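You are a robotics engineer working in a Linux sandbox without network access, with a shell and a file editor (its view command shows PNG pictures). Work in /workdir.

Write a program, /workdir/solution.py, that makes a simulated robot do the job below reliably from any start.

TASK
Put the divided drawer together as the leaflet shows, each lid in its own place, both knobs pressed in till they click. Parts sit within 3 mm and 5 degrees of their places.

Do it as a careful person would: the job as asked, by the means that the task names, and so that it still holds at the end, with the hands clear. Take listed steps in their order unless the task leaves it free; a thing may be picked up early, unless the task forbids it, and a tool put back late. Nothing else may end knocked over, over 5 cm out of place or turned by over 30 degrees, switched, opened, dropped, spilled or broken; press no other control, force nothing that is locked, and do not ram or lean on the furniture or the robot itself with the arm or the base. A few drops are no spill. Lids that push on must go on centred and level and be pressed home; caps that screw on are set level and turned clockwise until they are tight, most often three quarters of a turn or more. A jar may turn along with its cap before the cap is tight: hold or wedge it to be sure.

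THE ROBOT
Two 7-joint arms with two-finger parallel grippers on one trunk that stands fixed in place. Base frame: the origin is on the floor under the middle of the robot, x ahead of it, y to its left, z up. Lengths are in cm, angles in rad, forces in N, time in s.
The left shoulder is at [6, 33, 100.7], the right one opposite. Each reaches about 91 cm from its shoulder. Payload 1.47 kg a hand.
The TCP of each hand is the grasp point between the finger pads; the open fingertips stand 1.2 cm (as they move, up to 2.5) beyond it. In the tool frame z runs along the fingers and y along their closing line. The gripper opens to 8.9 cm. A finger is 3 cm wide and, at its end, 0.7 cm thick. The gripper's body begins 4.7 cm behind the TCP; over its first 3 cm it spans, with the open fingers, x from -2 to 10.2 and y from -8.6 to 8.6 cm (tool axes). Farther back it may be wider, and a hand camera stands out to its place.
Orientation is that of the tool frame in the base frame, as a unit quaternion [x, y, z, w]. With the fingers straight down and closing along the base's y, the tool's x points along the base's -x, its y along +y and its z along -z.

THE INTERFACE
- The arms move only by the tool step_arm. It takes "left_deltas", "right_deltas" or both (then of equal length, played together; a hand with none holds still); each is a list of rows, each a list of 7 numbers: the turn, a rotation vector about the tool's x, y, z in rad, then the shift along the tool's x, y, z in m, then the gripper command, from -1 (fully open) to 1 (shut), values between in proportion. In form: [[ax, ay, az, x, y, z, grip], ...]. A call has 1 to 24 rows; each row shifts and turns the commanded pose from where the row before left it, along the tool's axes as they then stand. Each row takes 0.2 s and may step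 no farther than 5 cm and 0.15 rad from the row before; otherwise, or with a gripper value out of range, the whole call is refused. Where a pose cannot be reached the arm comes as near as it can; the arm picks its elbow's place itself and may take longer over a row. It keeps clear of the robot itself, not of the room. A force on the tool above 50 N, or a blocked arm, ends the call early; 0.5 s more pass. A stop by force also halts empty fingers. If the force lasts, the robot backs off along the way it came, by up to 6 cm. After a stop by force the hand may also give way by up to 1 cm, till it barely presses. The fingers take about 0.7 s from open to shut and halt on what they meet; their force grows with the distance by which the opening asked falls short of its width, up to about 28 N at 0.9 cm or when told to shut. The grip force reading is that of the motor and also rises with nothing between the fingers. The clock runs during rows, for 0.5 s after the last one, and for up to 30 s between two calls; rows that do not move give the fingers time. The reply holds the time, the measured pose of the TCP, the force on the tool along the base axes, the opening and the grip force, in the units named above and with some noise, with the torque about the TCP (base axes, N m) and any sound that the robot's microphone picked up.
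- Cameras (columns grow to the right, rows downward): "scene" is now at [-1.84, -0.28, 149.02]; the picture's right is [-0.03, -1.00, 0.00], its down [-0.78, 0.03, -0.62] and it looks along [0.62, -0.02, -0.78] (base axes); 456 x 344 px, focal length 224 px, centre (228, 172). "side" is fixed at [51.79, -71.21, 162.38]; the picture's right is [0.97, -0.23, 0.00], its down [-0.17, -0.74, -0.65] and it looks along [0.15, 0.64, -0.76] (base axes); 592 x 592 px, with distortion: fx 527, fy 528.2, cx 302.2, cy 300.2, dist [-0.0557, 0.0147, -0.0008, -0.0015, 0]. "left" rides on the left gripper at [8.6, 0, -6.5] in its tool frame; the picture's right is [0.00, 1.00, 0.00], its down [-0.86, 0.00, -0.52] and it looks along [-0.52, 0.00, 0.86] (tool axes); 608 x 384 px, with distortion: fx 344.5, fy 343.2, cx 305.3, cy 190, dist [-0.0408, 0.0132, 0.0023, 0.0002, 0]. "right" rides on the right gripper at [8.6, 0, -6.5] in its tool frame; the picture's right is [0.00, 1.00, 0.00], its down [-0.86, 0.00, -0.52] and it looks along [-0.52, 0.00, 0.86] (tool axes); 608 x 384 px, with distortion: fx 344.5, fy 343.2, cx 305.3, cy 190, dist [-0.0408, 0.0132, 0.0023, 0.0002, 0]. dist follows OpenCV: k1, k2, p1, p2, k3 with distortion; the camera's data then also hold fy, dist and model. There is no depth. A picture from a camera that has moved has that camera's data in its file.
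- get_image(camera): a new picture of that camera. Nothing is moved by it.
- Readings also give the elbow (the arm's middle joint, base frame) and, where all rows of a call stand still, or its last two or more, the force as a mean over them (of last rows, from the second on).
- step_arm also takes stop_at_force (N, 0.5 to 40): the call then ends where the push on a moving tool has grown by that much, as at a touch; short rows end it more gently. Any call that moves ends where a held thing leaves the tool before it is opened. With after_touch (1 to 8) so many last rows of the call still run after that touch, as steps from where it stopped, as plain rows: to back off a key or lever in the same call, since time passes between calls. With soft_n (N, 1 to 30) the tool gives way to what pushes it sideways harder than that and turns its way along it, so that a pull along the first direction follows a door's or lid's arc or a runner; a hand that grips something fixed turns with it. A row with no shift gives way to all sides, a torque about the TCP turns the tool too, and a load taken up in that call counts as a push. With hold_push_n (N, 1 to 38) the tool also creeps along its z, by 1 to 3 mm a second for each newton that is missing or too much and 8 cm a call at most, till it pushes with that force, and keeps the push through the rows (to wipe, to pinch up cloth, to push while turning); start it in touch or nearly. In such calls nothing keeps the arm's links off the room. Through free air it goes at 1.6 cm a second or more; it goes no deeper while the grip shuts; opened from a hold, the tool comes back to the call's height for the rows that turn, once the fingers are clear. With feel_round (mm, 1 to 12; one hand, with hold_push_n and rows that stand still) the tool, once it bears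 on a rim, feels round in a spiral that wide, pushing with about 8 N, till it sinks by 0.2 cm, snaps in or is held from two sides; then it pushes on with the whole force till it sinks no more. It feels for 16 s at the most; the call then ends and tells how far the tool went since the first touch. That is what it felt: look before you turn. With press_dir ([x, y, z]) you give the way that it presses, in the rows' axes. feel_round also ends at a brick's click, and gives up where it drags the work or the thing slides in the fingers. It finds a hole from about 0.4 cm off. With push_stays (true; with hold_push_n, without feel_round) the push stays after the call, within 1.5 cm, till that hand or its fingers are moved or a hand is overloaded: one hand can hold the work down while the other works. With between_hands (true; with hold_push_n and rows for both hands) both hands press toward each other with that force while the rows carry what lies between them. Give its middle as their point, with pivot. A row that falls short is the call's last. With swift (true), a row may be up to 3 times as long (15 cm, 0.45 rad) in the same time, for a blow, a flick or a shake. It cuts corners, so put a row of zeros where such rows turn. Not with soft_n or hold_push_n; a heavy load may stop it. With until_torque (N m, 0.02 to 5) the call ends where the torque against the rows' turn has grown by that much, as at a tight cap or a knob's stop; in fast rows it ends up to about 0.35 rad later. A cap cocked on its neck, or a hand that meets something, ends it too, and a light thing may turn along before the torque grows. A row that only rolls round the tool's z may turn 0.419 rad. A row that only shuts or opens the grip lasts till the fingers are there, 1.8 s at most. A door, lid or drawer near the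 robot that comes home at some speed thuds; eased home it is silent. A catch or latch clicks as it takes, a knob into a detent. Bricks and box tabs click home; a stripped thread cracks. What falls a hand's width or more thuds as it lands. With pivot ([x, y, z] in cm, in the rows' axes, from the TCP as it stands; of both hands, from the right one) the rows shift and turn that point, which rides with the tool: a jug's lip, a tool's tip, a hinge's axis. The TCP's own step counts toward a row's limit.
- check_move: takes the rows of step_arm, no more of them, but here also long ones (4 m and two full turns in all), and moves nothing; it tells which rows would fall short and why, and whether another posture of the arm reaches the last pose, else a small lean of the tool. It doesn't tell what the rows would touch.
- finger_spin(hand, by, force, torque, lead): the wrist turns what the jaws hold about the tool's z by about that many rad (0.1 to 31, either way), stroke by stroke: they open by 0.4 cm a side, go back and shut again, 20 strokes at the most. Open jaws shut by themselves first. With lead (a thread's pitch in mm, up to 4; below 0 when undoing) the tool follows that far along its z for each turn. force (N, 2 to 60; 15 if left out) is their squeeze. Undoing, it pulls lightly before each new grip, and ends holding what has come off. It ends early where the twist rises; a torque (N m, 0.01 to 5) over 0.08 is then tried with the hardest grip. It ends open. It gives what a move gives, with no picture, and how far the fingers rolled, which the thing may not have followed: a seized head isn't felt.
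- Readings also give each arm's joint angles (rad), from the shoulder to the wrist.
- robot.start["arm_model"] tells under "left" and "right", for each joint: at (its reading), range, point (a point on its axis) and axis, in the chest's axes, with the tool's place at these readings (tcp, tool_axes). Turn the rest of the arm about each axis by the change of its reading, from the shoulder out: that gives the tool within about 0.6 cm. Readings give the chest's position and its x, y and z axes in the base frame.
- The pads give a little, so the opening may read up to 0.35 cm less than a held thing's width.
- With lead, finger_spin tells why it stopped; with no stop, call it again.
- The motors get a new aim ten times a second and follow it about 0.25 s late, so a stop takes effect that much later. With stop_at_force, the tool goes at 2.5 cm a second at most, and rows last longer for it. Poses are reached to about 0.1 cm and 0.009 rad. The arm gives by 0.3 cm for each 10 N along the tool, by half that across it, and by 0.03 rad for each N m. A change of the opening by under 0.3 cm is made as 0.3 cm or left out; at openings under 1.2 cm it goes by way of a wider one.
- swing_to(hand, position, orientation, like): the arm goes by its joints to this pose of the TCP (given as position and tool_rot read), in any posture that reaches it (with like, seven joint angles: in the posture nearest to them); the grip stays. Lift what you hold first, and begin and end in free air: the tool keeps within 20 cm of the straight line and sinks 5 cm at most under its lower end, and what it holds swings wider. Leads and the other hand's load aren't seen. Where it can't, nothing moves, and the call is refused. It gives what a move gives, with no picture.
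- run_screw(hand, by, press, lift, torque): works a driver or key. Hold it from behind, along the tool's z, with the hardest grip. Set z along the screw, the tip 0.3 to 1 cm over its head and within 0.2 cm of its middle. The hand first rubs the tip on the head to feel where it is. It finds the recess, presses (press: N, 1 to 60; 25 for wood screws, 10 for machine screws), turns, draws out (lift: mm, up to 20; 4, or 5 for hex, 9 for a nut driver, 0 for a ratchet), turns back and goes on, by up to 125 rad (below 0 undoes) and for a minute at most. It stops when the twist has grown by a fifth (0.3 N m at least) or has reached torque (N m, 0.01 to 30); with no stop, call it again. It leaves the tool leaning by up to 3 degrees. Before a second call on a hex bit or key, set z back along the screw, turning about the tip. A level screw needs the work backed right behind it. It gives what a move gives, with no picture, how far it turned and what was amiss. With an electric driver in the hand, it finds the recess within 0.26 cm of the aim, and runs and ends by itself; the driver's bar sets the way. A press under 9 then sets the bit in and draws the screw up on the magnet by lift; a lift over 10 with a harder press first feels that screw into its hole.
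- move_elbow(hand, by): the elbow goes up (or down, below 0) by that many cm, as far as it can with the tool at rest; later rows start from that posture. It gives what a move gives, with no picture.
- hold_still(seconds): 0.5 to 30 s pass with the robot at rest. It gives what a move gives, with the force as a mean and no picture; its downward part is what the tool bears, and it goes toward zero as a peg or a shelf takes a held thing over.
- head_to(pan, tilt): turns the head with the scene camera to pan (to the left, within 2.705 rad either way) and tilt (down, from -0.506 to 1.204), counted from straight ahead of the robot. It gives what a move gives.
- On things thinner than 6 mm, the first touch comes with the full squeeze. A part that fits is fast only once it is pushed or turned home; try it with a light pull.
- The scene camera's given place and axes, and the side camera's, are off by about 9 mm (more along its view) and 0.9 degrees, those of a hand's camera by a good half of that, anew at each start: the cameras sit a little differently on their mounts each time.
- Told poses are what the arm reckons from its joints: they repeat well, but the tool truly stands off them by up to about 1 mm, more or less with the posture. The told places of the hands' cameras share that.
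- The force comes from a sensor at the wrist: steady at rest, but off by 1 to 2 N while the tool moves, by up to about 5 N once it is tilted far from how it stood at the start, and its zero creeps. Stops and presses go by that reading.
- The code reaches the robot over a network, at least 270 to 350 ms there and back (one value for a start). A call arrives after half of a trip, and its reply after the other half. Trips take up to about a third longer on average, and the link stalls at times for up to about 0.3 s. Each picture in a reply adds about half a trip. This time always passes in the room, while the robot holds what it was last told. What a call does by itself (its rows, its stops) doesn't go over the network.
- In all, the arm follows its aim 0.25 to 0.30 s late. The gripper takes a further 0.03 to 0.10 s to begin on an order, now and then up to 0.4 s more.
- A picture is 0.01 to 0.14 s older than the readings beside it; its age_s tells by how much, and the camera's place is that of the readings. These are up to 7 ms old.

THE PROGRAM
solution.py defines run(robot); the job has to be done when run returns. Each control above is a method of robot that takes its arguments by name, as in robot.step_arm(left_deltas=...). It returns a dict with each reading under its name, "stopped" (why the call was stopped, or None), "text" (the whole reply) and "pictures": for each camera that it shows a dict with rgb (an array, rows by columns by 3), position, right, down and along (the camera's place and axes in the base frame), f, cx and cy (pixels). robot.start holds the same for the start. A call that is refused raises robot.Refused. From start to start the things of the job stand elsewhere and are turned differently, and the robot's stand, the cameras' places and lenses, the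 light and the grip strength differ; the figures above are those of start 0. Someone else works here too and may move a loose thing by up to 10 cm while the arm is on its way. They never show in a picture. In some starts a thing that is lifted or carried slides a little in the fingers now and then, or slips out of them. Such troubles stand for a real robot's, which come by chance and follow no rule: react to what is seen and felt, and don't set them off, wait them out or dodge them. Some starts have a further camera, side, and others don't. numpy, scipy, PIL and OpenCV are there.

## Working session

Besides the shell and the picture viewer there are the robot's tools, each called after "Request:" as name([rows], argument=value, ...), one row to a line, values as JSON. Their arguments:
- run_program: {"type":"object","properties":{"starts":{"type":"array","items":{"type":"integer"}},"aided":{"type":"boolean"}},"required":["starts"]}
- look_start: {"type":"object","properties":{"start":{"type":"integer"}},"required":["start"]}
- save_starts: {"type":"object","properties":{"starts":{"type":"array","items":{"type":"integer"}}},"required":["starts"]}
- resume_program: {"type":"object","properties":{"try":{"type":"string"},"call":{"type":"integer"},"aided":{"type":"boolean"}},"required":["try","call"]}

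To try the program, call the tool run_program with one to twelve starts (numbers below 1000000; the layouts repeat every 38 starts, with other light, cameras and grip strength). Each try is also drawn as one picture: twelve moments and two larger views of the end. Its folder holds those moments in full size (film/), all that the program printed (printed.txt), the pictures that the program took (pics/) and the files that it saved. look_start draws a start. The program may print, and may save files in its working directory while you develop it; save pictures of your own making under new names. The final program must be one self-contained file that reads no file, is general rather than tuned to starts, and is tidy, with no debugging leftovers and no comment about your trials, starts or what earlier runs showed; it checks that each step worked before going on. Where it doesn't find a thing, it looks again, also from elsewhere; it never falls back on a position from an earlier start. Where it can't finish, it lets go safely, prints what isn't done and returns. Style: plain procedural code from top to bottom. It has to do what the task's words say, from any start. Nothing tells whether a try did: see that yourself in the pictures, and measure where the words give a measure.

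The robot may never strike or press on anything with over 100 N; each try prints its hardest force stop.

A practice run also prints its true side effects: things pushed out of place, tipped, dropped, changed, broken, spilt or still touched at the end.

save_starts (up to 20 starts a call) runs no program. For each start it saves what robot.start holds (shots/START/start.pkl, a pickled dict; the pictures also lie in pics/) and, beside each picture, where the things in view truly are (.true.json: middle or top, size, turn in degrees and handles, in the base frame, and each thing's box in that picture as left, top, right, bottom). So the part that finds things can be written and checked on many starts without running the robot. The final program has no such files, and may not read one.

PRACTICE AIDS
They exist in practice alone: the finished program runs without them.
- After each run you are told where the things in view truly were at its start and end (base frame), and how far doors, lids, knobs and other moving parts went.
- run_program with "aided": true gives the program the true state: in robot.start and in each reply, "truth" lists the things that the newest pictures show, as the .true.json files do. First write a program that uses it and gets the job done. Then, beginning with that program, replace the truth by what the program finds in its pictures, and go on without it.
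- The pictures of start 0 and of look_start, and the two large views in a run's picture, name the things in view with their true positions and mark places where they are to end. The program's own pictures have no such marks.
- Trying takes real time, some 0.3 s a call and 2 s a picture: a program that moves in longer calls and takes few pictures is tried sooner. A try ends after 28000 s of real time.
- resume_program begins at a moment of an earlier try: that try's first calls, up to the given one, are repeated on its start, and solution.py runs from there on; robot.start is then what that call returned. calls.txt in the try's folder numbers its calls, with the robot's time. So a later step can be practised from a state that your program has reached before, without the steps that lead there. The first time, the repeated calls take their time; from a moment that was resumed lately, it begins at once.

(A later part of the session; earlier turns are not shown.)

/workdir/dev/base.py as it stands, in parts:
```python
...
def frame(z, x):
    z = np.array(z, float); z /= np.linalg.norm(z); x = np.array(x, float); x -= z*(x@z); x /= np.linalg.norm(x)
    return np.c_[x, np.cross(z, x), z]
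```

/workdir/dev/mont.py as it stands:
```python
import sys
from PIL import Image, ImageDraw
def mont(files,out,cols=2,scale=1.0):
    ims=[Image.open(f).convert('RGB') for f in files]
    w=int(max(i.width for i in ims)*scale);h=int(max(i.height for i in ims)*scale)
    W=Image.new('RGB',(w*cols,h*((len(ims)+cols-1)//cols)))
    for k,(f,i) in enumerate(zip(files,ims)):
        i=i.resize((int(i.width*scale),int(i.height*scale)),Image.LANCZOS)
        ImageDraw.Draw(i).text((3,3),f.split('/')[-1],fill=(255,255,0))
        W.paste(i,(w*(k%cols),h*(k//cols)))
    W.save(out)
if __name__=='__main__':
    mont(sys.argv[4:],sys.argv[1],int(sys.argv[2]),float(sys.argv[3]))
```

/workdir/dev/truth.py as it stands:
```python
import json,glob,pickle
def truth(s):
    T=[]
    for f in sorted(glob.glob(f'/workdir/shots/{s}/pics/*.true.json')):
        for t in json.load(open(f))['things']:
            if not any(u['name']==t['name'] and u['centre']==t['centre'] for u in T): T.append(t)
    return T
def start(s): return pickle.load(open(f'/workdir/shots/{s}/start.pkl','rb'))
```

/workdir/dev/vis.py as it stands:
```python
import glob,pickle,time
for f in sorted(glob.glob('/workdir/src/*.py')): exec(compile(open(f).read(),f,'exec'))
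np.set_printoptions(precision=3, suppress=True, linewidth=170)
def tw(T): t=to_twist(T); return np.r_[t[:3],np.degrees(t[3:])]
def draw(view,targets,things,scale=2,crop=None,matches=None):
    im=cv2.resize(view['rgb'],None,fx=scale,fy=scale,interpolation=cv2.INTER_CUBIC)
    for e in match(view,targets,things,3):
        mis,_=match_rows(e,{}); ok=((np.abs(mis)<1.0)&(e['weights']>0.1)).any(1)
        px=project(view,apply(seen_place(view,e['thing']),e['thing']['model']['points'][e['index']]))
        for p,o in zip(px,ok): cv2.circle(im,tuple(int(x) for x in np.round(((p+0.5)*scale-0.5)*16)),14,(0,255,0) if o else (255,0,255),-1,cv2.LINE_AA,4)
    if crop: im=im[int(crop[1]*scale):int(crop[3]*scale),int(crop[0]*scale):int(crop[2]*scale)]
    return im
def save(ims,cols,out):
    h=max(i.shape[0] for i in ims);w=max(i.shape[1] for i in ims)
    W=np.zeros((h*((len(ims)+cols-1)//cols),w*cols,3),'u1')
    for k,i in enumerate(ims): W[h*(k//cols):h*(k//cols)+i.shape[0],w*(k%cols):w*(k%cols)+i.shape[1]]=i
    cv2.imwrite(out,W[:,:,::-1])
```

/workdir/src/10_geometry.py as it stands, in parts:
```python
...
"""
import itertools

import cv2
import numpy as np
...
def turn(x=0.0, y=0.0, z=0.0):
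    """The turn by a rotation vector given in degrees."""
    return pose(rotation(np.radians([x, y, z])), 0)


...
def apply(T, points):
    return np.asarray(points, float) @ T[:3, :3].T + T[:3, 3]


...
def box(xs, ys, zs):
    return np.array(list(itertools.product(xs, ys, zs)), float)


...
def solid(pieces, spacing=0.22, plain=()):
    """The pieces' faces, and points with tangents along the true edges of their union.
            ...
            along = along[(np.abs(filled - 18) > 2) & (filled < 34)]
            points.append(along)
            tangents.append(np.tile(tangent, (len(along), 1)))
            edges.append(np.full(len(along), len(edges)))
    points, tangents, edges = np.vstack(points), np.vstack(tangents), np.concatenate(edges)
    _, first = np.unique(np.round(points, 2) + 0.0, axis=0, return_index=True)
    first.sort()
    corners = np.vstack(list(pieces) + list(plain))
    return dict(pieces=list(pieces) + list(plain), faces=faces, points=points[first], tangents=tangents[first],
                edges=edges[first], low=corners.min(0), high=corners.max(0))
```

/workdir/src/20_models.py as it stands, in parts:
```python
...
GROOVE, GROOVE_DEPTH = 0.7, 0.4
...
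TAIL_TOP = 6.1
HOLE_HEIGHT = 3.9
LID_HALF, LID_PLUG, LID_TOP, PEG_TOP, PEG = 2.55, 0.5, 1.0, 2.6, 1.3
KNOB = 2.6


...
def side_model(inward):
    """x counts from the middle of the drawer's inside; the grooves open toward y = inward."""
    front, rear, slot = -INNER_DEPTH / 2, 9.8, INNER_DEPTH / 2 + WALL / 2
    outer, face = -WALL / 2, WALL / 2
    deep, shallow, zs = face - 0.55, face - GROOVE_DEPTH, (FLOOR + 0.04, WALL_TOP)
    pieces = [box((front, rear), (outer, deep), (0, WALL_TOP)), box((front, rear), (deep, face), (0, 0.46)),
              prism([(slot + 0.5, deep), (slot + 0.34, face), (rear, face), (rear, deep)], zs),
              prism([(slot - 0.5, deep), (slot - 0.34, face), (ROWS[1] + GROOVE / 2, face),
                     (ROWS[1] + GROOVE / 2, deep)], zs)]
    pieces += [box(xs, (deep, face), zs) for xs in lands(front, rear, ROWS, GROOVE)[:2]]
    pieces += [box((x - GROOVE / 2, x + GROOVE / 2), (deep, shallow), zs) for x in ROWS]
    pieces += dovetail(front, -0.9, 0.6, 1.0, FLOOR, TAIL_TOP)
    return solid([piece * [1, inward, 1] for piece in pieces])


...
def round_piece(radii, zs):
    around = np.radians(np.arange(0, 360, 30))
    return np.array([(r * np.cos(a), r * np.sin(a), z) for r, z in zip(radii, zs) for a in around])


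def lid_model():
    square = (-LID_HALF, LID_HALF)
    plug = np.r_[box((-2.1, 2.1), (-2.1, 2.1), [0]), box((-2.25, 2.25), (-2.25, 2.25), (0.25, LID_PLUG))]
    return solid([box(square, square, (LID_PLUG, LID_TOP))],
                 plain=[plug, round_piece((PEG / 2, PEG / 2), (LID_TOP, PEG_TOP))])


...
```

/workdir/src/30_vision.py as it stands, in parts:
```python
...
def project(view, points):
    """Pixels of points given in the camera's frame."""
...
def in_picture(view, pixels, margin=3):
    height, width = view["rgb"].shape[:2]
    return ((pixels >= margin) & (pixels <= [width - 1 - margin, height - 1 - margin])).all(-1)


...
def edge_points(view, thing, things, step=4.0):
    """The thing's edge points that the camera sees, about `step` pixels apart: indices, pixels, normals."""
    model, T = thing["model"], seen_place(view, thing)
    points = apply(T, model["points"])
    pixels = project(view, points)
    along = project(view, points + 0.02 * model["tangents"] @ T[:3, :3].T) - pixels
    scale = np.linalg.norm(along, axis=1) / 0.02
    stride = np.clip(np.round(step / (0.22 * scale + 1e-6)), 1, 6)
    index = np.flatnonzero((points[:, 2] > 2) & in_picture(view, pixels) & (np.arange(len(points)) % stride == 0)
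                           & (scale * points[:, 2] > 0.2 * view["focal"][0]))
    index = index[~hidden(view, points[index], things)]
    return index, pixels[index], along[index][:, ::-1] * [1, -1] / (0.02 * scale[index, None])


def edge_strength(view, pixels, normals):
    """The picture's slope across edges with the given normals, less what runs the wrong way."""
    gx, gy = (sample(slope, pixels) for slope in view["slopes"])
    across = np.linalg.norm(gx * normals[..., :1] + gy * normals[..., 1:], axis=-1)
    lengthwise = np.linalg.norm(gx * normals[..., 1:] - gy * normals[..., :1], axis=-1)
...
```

View /workdir/v/a.png

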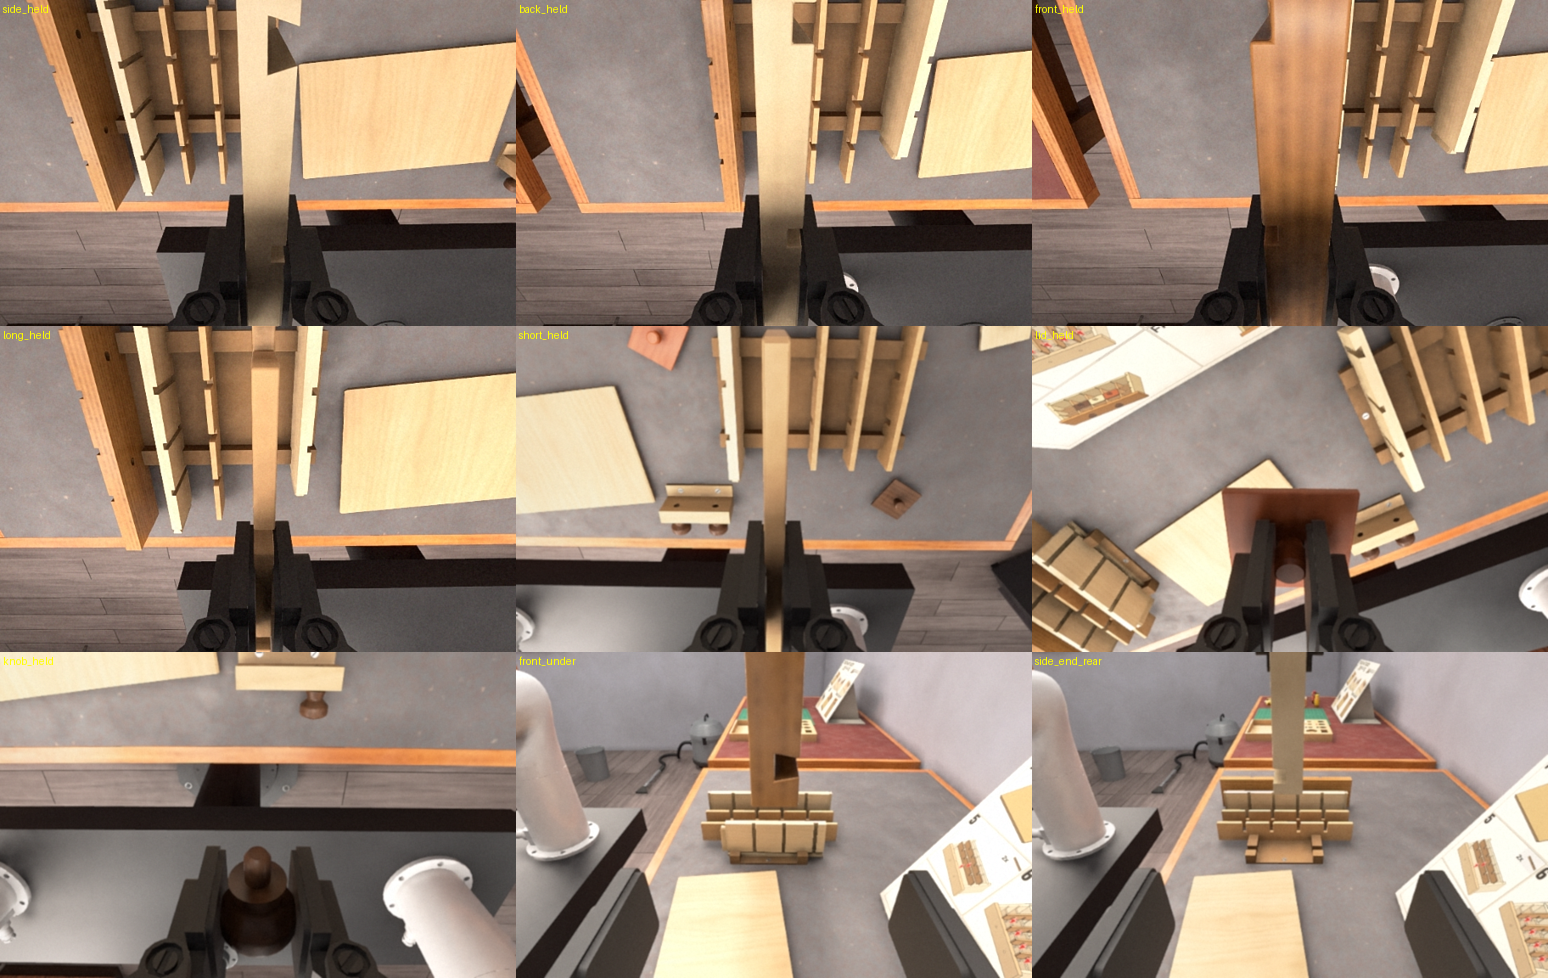

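View /workdir/v/b.png

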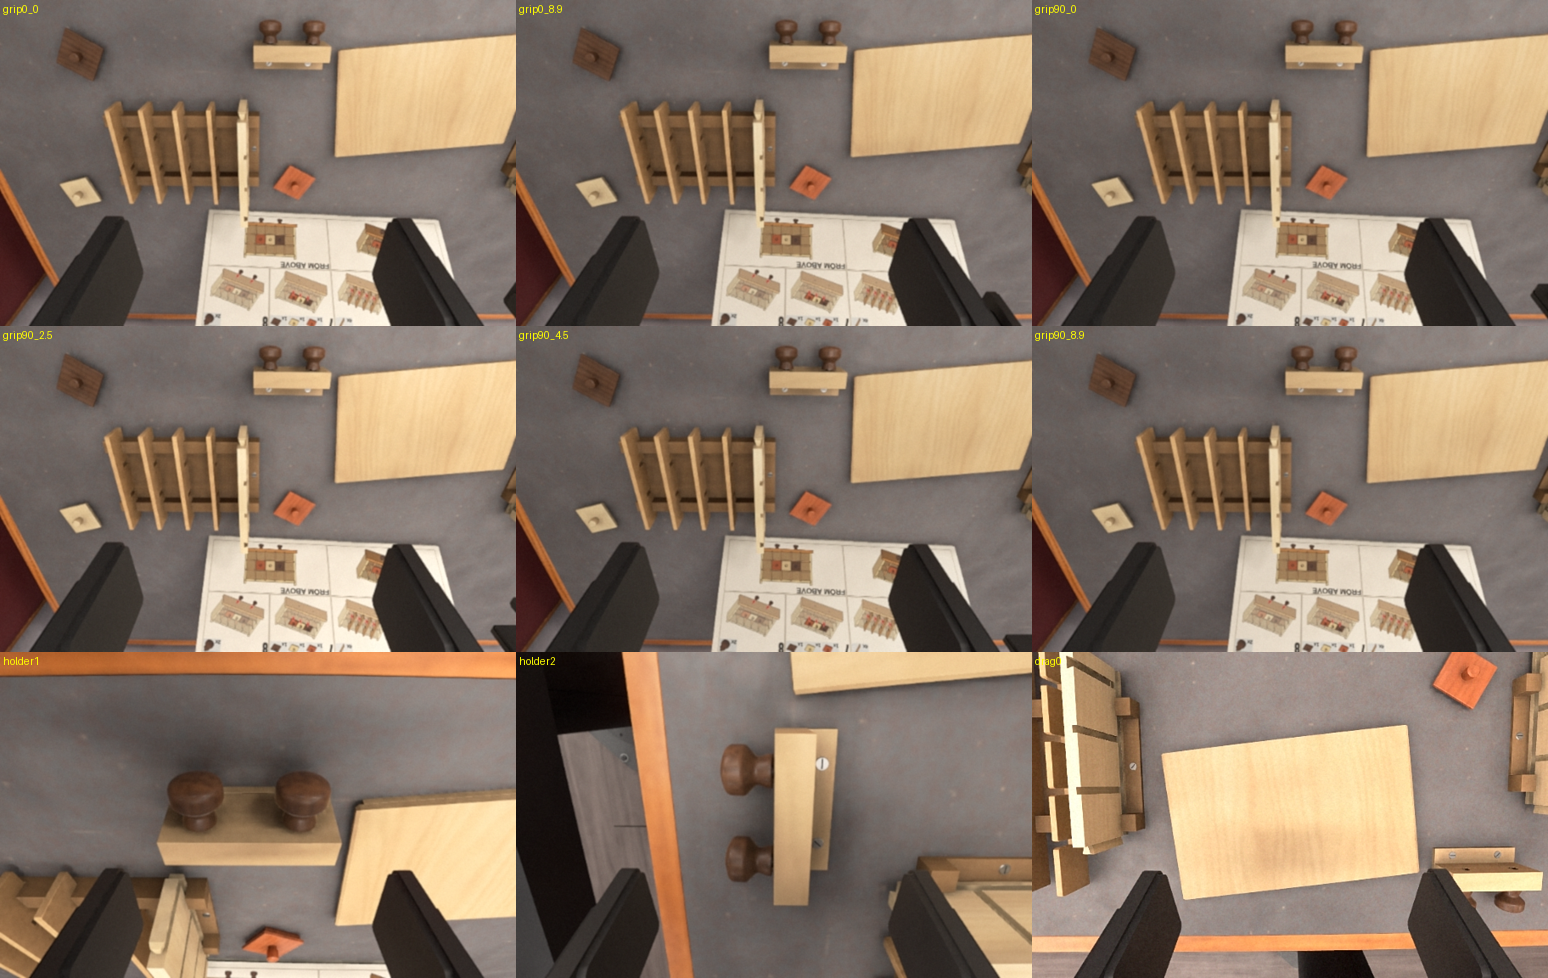

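```bash
cd /workdir; cat > dev/t4.py <<'E'
import sys; sys.path.insert(0,'/workdir/dev')
from truth import *
import numpy as np
for s in range(38):
    T=truth(s); fr=[t for t in T if 'front' in t['name']][0]['centre']; tx,ty=fr[0]-47,fr[1]-47
    d=start(s)
    o=f"{s:2d} t=({tx:.0f},{ty:.0f}) "
    for n in ('bottom','walnut lid','maple lid','cherry lid'):
        t=[t for t in T if n in t['name']]
        o+= f"{n[:3]}({t[0]['centre'][0]-tx:.0f},{t[0]['centre'][1]-ty:.0f},{(t[0]['yaw'])%180 if n=='bottom' else t[0]['yaw']%90:.0f}) " if t else n[:3]+'? '
    print(o,np.round(d['left_position']).astype(int),np.round(d['right_position']).astype(int),d['head pan, tilt'], 'side' in d['pictures'])
d=start(0); print(np.round(d['arm_model']['left']['range'],2).tolist()); print(np.round(d['arm_model']['left']['point'],1).tolist()); print(np.round(d['arm_model']['left']['axis'],2).tolist())
E
python3 dev/t4.py
```

```text
 0 t=(25,0) bot(48,11,27) wal(33,-42,77) map(36,-33,82) che(63,-11,14)  [ 34  61 105] [ 42 -20 106] [-0.033, 0.897] True
 1 t=(10,0) bot(46,7,112) wal(64,-43,12) map(34,-36,80) che(43,-41,24)  [ 43  16 101] [ 57 -23  99] [0.061, 0.906] True
 2 t=(15,0) bot(49,2,122) wal(40,-43,47) map(57,-46,68) che(33,-25,80)  [ 47  18 106] [ 56 -28 100] [0.058, 0.873] True
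 3 t=(20,10) bot(54,5,88) wal(38,-44,51) map(52,-42,29) che(36,10,67)  [54 33 98] [ 48 -62 103] [0.164, 0.852] True
 4 t=(20,0) bot(47,12,173) wal(55,-43,6) map(36,-24,41) che(44,-10,28)  [ 33  62 103] [ 44 -15 106] [0.094, 0.857] True
 5 t=(25,5) bot(46,8,141) wal(32,-30,24) map(34,-41,59) che(34,-20,59)  [ 41  21 105] [ 45 -12  99] [-0.009, 0.653] True
 6 t=(20,0) bot(42,5,150) wal(36,-39,76) map(55,-41,19) che(36,-21,29)  [ 42  20 102] [ 48 -23  99] [0.079, 0.869] True
 7 t=(15,-5) bot(40,7,124) wal(49,-46,16) map(32,-28,67) che(62,12,78)  [ 45  12 105] [ 40 -24 106] [0.049, 0.902] True
 8 t=(20,-10) bot(45,18,1) wal(44,4,38) map(44,-45,81) che(35,-33,25)  [ 43  17 106] [ 51 -33  99] [0.03, 0.874] True
 9 t=(15,-5) bot(47,13,16) wal(35,-37,56) map(55,-8,76) che(45,-44,18)  [ 45  26 105] [ 60 -26  98] [0.01, 0.92] True
10 t=(15,-5) bot(55,7,81) wal(33,-28,17) map(57,-44,74) che(39,-42,62)  [61 24 99] [ 41 -21 109] [-0.04, 0.869] True
11 t=(15,-5) bot(53,-1,93) wal(34,-30,11) map(36,-40,59) che(34,1,62)  [ 45   9 103] [ 46 -21  99] [0.007, 0.88] True
12 t=(0,0) bot(54,16,6) wal(36,-26,25) map(36,-39,83) che(46,-47,59)  [ 42  19 101] [ 45 -11 102] [0.016, 0.972] True
13 t=(20,0) bot(56,5,109) wal(36,-32,64) map(41,-43,82) che(39,16,6)  [ 43  18 104] [ 43 -17 106] [0.014, 0.822] True
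14 t=(15,0) bot(48,8,80) wal(32,-25,8) map(32,-45,52) che(36,-35,6)  [ 36  15 109] [ 36 -60 108] [0.024, 0.908] True
15 t=(15,-5) bot(55,9,85) wal(31,1,79) map(48,-44,37) che(36,9,63)  [ 43  18 100] [ 42 -20 104] [-0.003, 0.883] True
16 t=(25,10) bot(50,4,77) wal(40,-43,22) map(54,-48,55) che(34,18,2)  [ 42  20 103] [ 38 -56 107] [0.206, 0.864] True
17 t=(10,10) bot(46,2,108) wal(37,-28,83) map(52,-49,79) che(30,-22,85)  [ 46  27 103] [ 39  -7 108] [0.169, 0.927] True
18 t=(15,-5) bot(45,12,155) wal(53,-49,86) map(34,-33,24) che(36,-21,24)  [ 44  14 105] [ 40 -23 105] [0.042, 0.881] True
19 t=(25,-5) bot(50,7,8) wal(45,-8,73) map(34,-22,82) che(46,-46,68)  [ 45  67 100] [ 35 -61 105] [0.122, 0.976] True
20 t=(0,0) bot(42,10,96) wal(36,-38,59) map(58,-45,15) che(56,-8,60)  [ 44  15 102] [ 36 -14 108] [0.033, 0.977] True
21 t=(15,0) bot(47,10,153) wal(47,-44,35) map(39,-43,0) che(30,-29,45)  [ 42  19 107] [ 43 -16 101] [0.035, 0.878] True
22 t=(20,0) bot(60,6,81) wal(34,6,65) map(37,-23,65) che(44,8,45)  [ 42  19 103] [ 59 -27  98] [0.08, 0.656] True
23 t=(15,-5) bot(49,13,19) wal(51,-44,38) map(30,-26,7) che(36,-43,71)  [ 43  18 103] [ 44 -15  99] [-0.148, 0.745] True
24 t=(10,0) bot(41,8,59) wal(34,-41,31) map(53,-48,54) che(60,-4,14)  [ 41  21 108] [ 48 -19  98] [-0.026, 0.93] True
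25 t=(15,-5) bot(53,9,72) wal(34,-24,10) map(36,-31,0) che(37,-46,51)  [ 42  19 102] [ 34 -61 103] [-0.047, 0.86] True
26 t=(15,10) bot(52,6,10) wal(42,-44,46) map(32,-40,33) che(34,-23,26)  [ 41  22 105] [ 44 -15 107] [0.173, 0.897] True
27 t=(15,-5) bot(56,4,90) wal(43,-43,73) map(31,-28,62) che(32,1,81)  [ 44  15 100] [ 41 -22 106] [-0.047, 0.862] True
28 t=(15,-5) bot(42,2,166) wal(33,-22,56) map(33,-32,20) che(32,-45,77)  [ 44  16 100] [ 42 -25 106] [0.023, 0.78] True
29 t=(20,0) bot(42,5,121) wal(33,-47,33) map(58,-43,68) che(36,-23,70)  [ 42  18 103] [ 35 -60 105] [0.11, 0.668] True
30 t=(20,-10) bot(41,12,6) wal(37,-25,29) map(45,-8,74) che(55,-9,21)  [ 45  12 103] [ 34 -62 103] [0.007, 0.864] True
31 t=(20,-5) bot(55,2,172) wal(31,-25,63) map(35,-40,78) che(43,-44,15)  [ 43  17 101] [ 47 -31 102] [-0.175, 0.654] True
32 t=(25,-5) bot(43,10,79) wal(38,-43,7) map(47,-9,69) che(34,-21,40)  [44 16 99] [ 44 -68 101] [0.026, 0.853] True
33 t=(20,10) bot(54,0,171) wal(34,-28,44) map(45,-47,13) che(35,5,45)  [ 41  21 107] [ 44 -13 103] [0.166, 0.7] True
34 t=(20,10) bot(41,6,134) wal(48,-46,89) map(36,-35,84) che(33,-21,65)  [ 45  29 101] [ 44 -15 104] [0.183, 0.728] True
35 t=(15,-5) bot(55,12,8) wal(44,-45,12) map(36,-20,77) che(31,-29,37)  [52 19 98] [ 42 -20 104] [-0.073, 0.88] True
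36 t=(25,5) bot(44,3,122) wal(35,-25,47) map(59,-44,43) che(35,-37,11)  [ 54  32 100] [ 44 -15 102] [0.243, 0.731] True
37 t=(15,-5) bot(42,8,124) wal(34,-28,69) map(34,-37,53) che(34,-20,5)  [ 43  18 103] [ 43 -17 104] [0.047, 0.887] True
[[-3.05, 3.05], [-2.02, 2.06], [-3.05, 3.05], [-0.05, 3.16], [-3.05, 3.05], [-1.66, 3.11], [-3.05, 3.05]]
[[6.0, 33.0, 0.0], [6.0, 33.0, 0.0], [-0.0, 28.1, 28.2], [3.6, 31.7, 29.6], [28.7, 56.2, 29.1], [28.7, 56.2, 29.1], [34.1, 61.5, 19.4]]
[[0.0, 0.0, -1.0], [-0.63, 0.78, 0.0], [0.21, 0.17, -0.96], [-0.7, 0.71, -0.03], [-0.7, -0.68, 0.24], [-0.7, 0.72, -0.0], [-0.0, 0.0, 1.0]]
```

```bash
cd /workdir; python3 dev/mont.py v/a.png 3 1.1 shots/16/pics/000_scene.png shots/12/pics/000_scene.png shots/8/pics/000_scene.png shots/36/pics/000_scene.png shots/3/pics/000_scene.png shots/19/pics/000_scene.png
```

```text
(no output)
```

View /workdir/v/a.png

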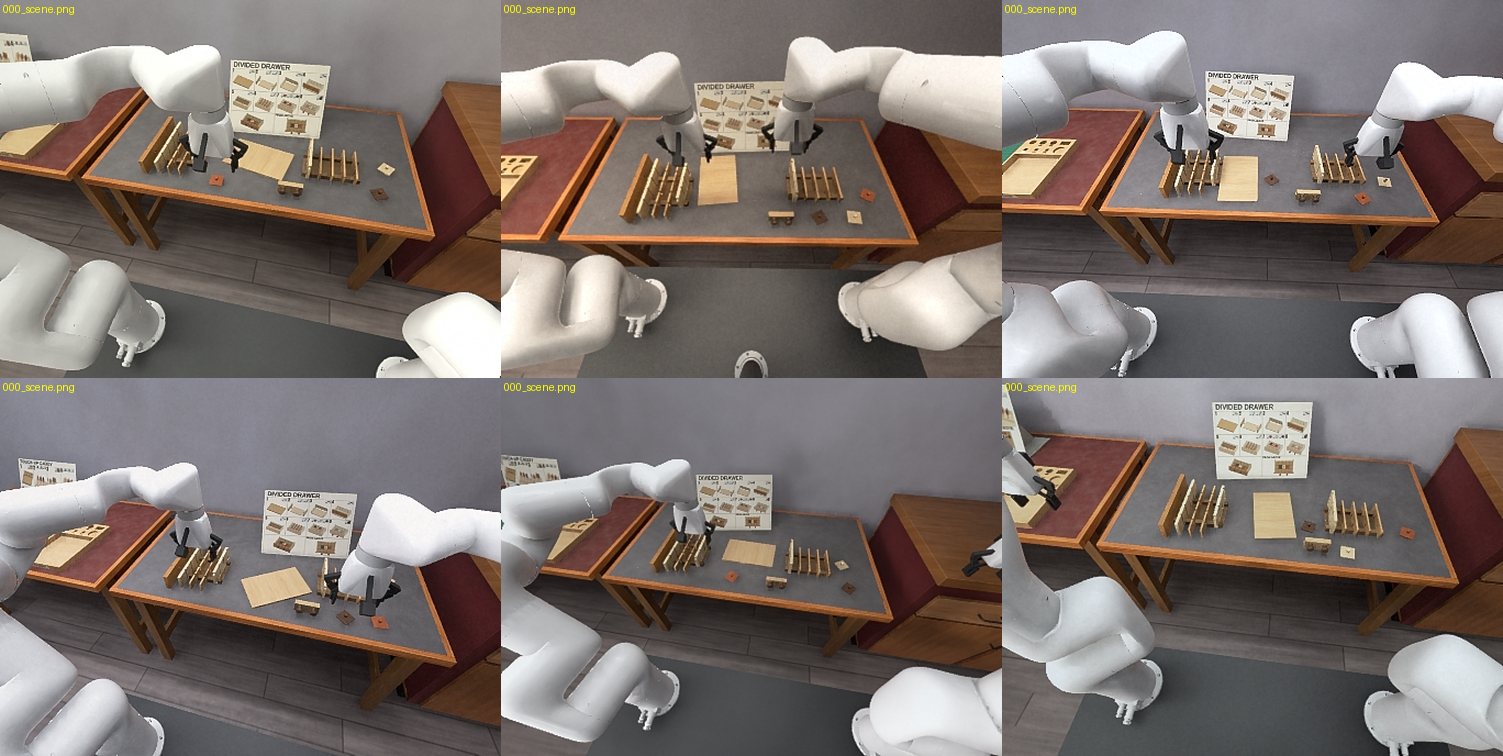

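```bash
cd /workdir; python3 - <<'E'
import re
p='src/10_geometry.py'; s=open(p).read()
s=s.replace("import itertools\n","import itertools\nimport types\n")
s=s.replace("""    return dict(pieces=list(pieces) + list(plain), faces=faces, points=points[first], tangents=tangents[first],
                edges=edges[first], low=corners.min(0), high=corners.max(0))
""","""    return dict(pieces=list(pieces) + list(plain), faces=faces, points=points[first], tangents=tangents[first],
                edges=edges[first], corners=corners, low=corners.min(0), high=corners.max(0))
""")
open(p,'w').write(s)
p='src/20_models.py'; s=open(p).read()
s=s.replace("""HOLE_HEIGHT = 3.9
LID_HALF, LID_PLUG, LID_TOP, PEG_TOP, PEG = 2.55, 0.5, 1.0, 2.6, 1.3
KNOB = 2.6
""","""HOLE_HEIGHT = 3.7
LID_HALF, LID_PLUG, LID_TOP, PEG_TOP, PEG = 2.55, 0.7, 1.1, 2.6, 1.3
KNOB, KNOB_HEAD, KNOB_END, KNOB_TIP = 2.6, -1.82, -2.55, 1.15
""")
s=s.replace("face - 0.55, face - GROOVE_DEPTH","face - 0.53, face - GROOVE_DEPTH")
s=s.replace("box((-2.1, 2.1), (-2.1, 2.1), [0]), box((-2.25, 2.25), (-2.25, 2.25), (0.25, LID_PLUG))","box((-2.0, 2.0), (-2.0, 2.0), [0]), box((-2.2, 2.2), (-2.2, 2.2), (0.25, LID_PLUG))")
s=s.rstrip()+'''


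def knob_model():
    """Turned about x, which points along the peg from the shoulder. It is seen by its silhouette."""
    profile = np.array([(KNOB_END, 0.7), (-2.4, 1.08), (-2.1, 1.3), (-1.55, 1.3), (-1.2, 0.9), (-0.75, 0.7), (0, 0.9),
                        (0.01, 0.4), (0.85, 0.4), (KNOB_TIP, 0.25)])
    pairs = list(zip(profile, profile[1:]))
    model = solid([], plain=[apply(turn(y=90), round_piece((a[1], b[1]), (a[0], b[0]))) for a, b in pairs])
    ring = np.radians(np.arange(0, 360, 5))
    ring = np.c_[np.ones(len(ring)), np.cos(ring), np.sin(ring)]
    rings = [(a + share * (b - a), (b - a) / np.linalg.norm(b - a)) for a, b in pairs for share in (0.15, 0.5, 0.85)]
    model["points"] = np.vstack([ring * [x, r, r] for (x, r), _ in rings])
    model["normals"] = np.vstack([ring * [-dr, dx, dx] for _, (dx, dr) in rings])
    model["edges"] = np.arange(len(model["points"])) // (3 * len(ring))
    return model


def holder_model():
    return solid([box((0, 1.8), (-4.55, 4.55), (0, 4.5)), box((1.8, 3.5), (-4.55, 4.55), (0, 0.7))])


def leaflet_model():
    return solid([apply(turn(y=30), box((0, 0.05), (-21, 21), (0, 29.7)))])


def fingertip(opening):
    """How far the fingertips stand beyond the TCP."""
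    return np.sqrt(5.5 ** 2 - (opening / 2 - 0.9) ** 2) - 3.0


def gripper_model(opening):
    """In the tool's frame. Its points cover the surface, to measure the room around it."""
    tip, y = fingertip(opening), opening / 2
    pad = np.r_[box((-1.55, 1.55), (y, y + 0.75), [tip]), box((-1.55, 1.55), (y, y + 1.3), [tip - 3.7])]
    knuckle = np.r_[box((-2, 2), (y + 0.1, y + 1.6), [tip - 3.7]), box((-2, 2), (y + 0.1, y + 3.6), [tip - 6]),
                    box((-2, 2), (0, y + 4.1), [-7.5])]
    trunk = [box((-4, 4), (-6.5, 6.5), (-16, -7.5)), box((4, 10.4), (-4.8, 4.8), (-12, -4.7)),
             box((-5.5, 5.5), (-5.5, 5.5), (-30, -16))]
    fingers = [piece * [1, sign, 1] for piece in (pad, knuckle) for sign in (-1, 1)]
    model = solid([], plain=fingers + trunk)
    model["fingers"] = solid([], plain=[piece + [0.15, 0, 0.1] for piece in fingers])
    model["points"] = np.unique([a + share * (b - a) for piece in model["pieces"]
                                 for a, b in itertools.combinations(piece, 2) for share in (0, 0.5, 1)], axis=0)
    return model


'''
open(p,'w').write(s)
p='src/30_vision.py'; s=open(p).read()
s=s.replace("""    pixels = project(view, points)
    along = project(view, points + 0.02 * model["tangents"] @ T[:3, :3].T) - pixels
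    scale = np.linalg.norm(along, axis=1) / 0.02
    stride = np.clip(np.round(step / (0.22 * scale + 1e-6)), 1, 6)
    index = np.flatnonzero((points[:, 2] > 2) & in_picture(view, pixels) & (np.arange(len(points)) % stride == 0)
                           & (scale * points[:, 2] > 0.2 * view["focal"][0]))
""","""    pixels = project(view, points)
    rounded = "normals" in model
    if rounded:
        normals, rays = model["normals"] @ T[:3, :3].T, points / np.linalg.norm(points, axis=1, keepdims=True)
    tangents = np.cross(normals, rays) if rounded else model["tangents"] @ T[:3, :3].T
    along = project(view, points + 0.02 * tangents) - pixels
    scale = np.linalg.norm(along, axis=1) / 0.02
    if rounded:
        chosen = np.abs((normals * rays).sum(1)) < 0.07
    else:
        chosen = np.arange(len(points)) % np.clip(np.round(step / (0.22 * scale + 1e-6)), 1, 6) == 0
    index = np.flatnonzero(chosen & (points[:, 2] > 2) & in_picture(view, pixels)
                           & (scale * points[:, 2] > 0.2 * view["focal"][0]))
""")
open(p,'w').write(s)
E
cat > dev/t5.py <<'E'
exec(open('/workdir/dev/vis.py').read())
import sys; sys.path.insert(0,'/workdir/dev')
from truth import *
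ims=[]
for s in range(0,38,2):
    d=start(s)
    for c in (['left','right'][(s//2)%2],):
        rgb=d['pictures'][c]['rgb']; f=cv2.GaussianBlur(rgb.astype('f4'),(0,0),1.5)+8
        w=np.log(f[...,0]/f[...,2]); base=np.percentile(w[::4,::4],30)
        m=np.clip((w-base)/0.3,0,1); o=np.zeros_like(rgb); o[...]= (m*255)[...,None]; o[m>0.4]=o[m>0.4]*np.array([1,.6,.6])
        ims.append(cv2.resize(np.hstack([rgb,o]),None,fx=.42,fy=.42,interpolation=cv2.INTER_AREA))
save(ims,3,'/workdir/v/a.png')
E
python3 dev/t5.py
```

```text
(no output)
```

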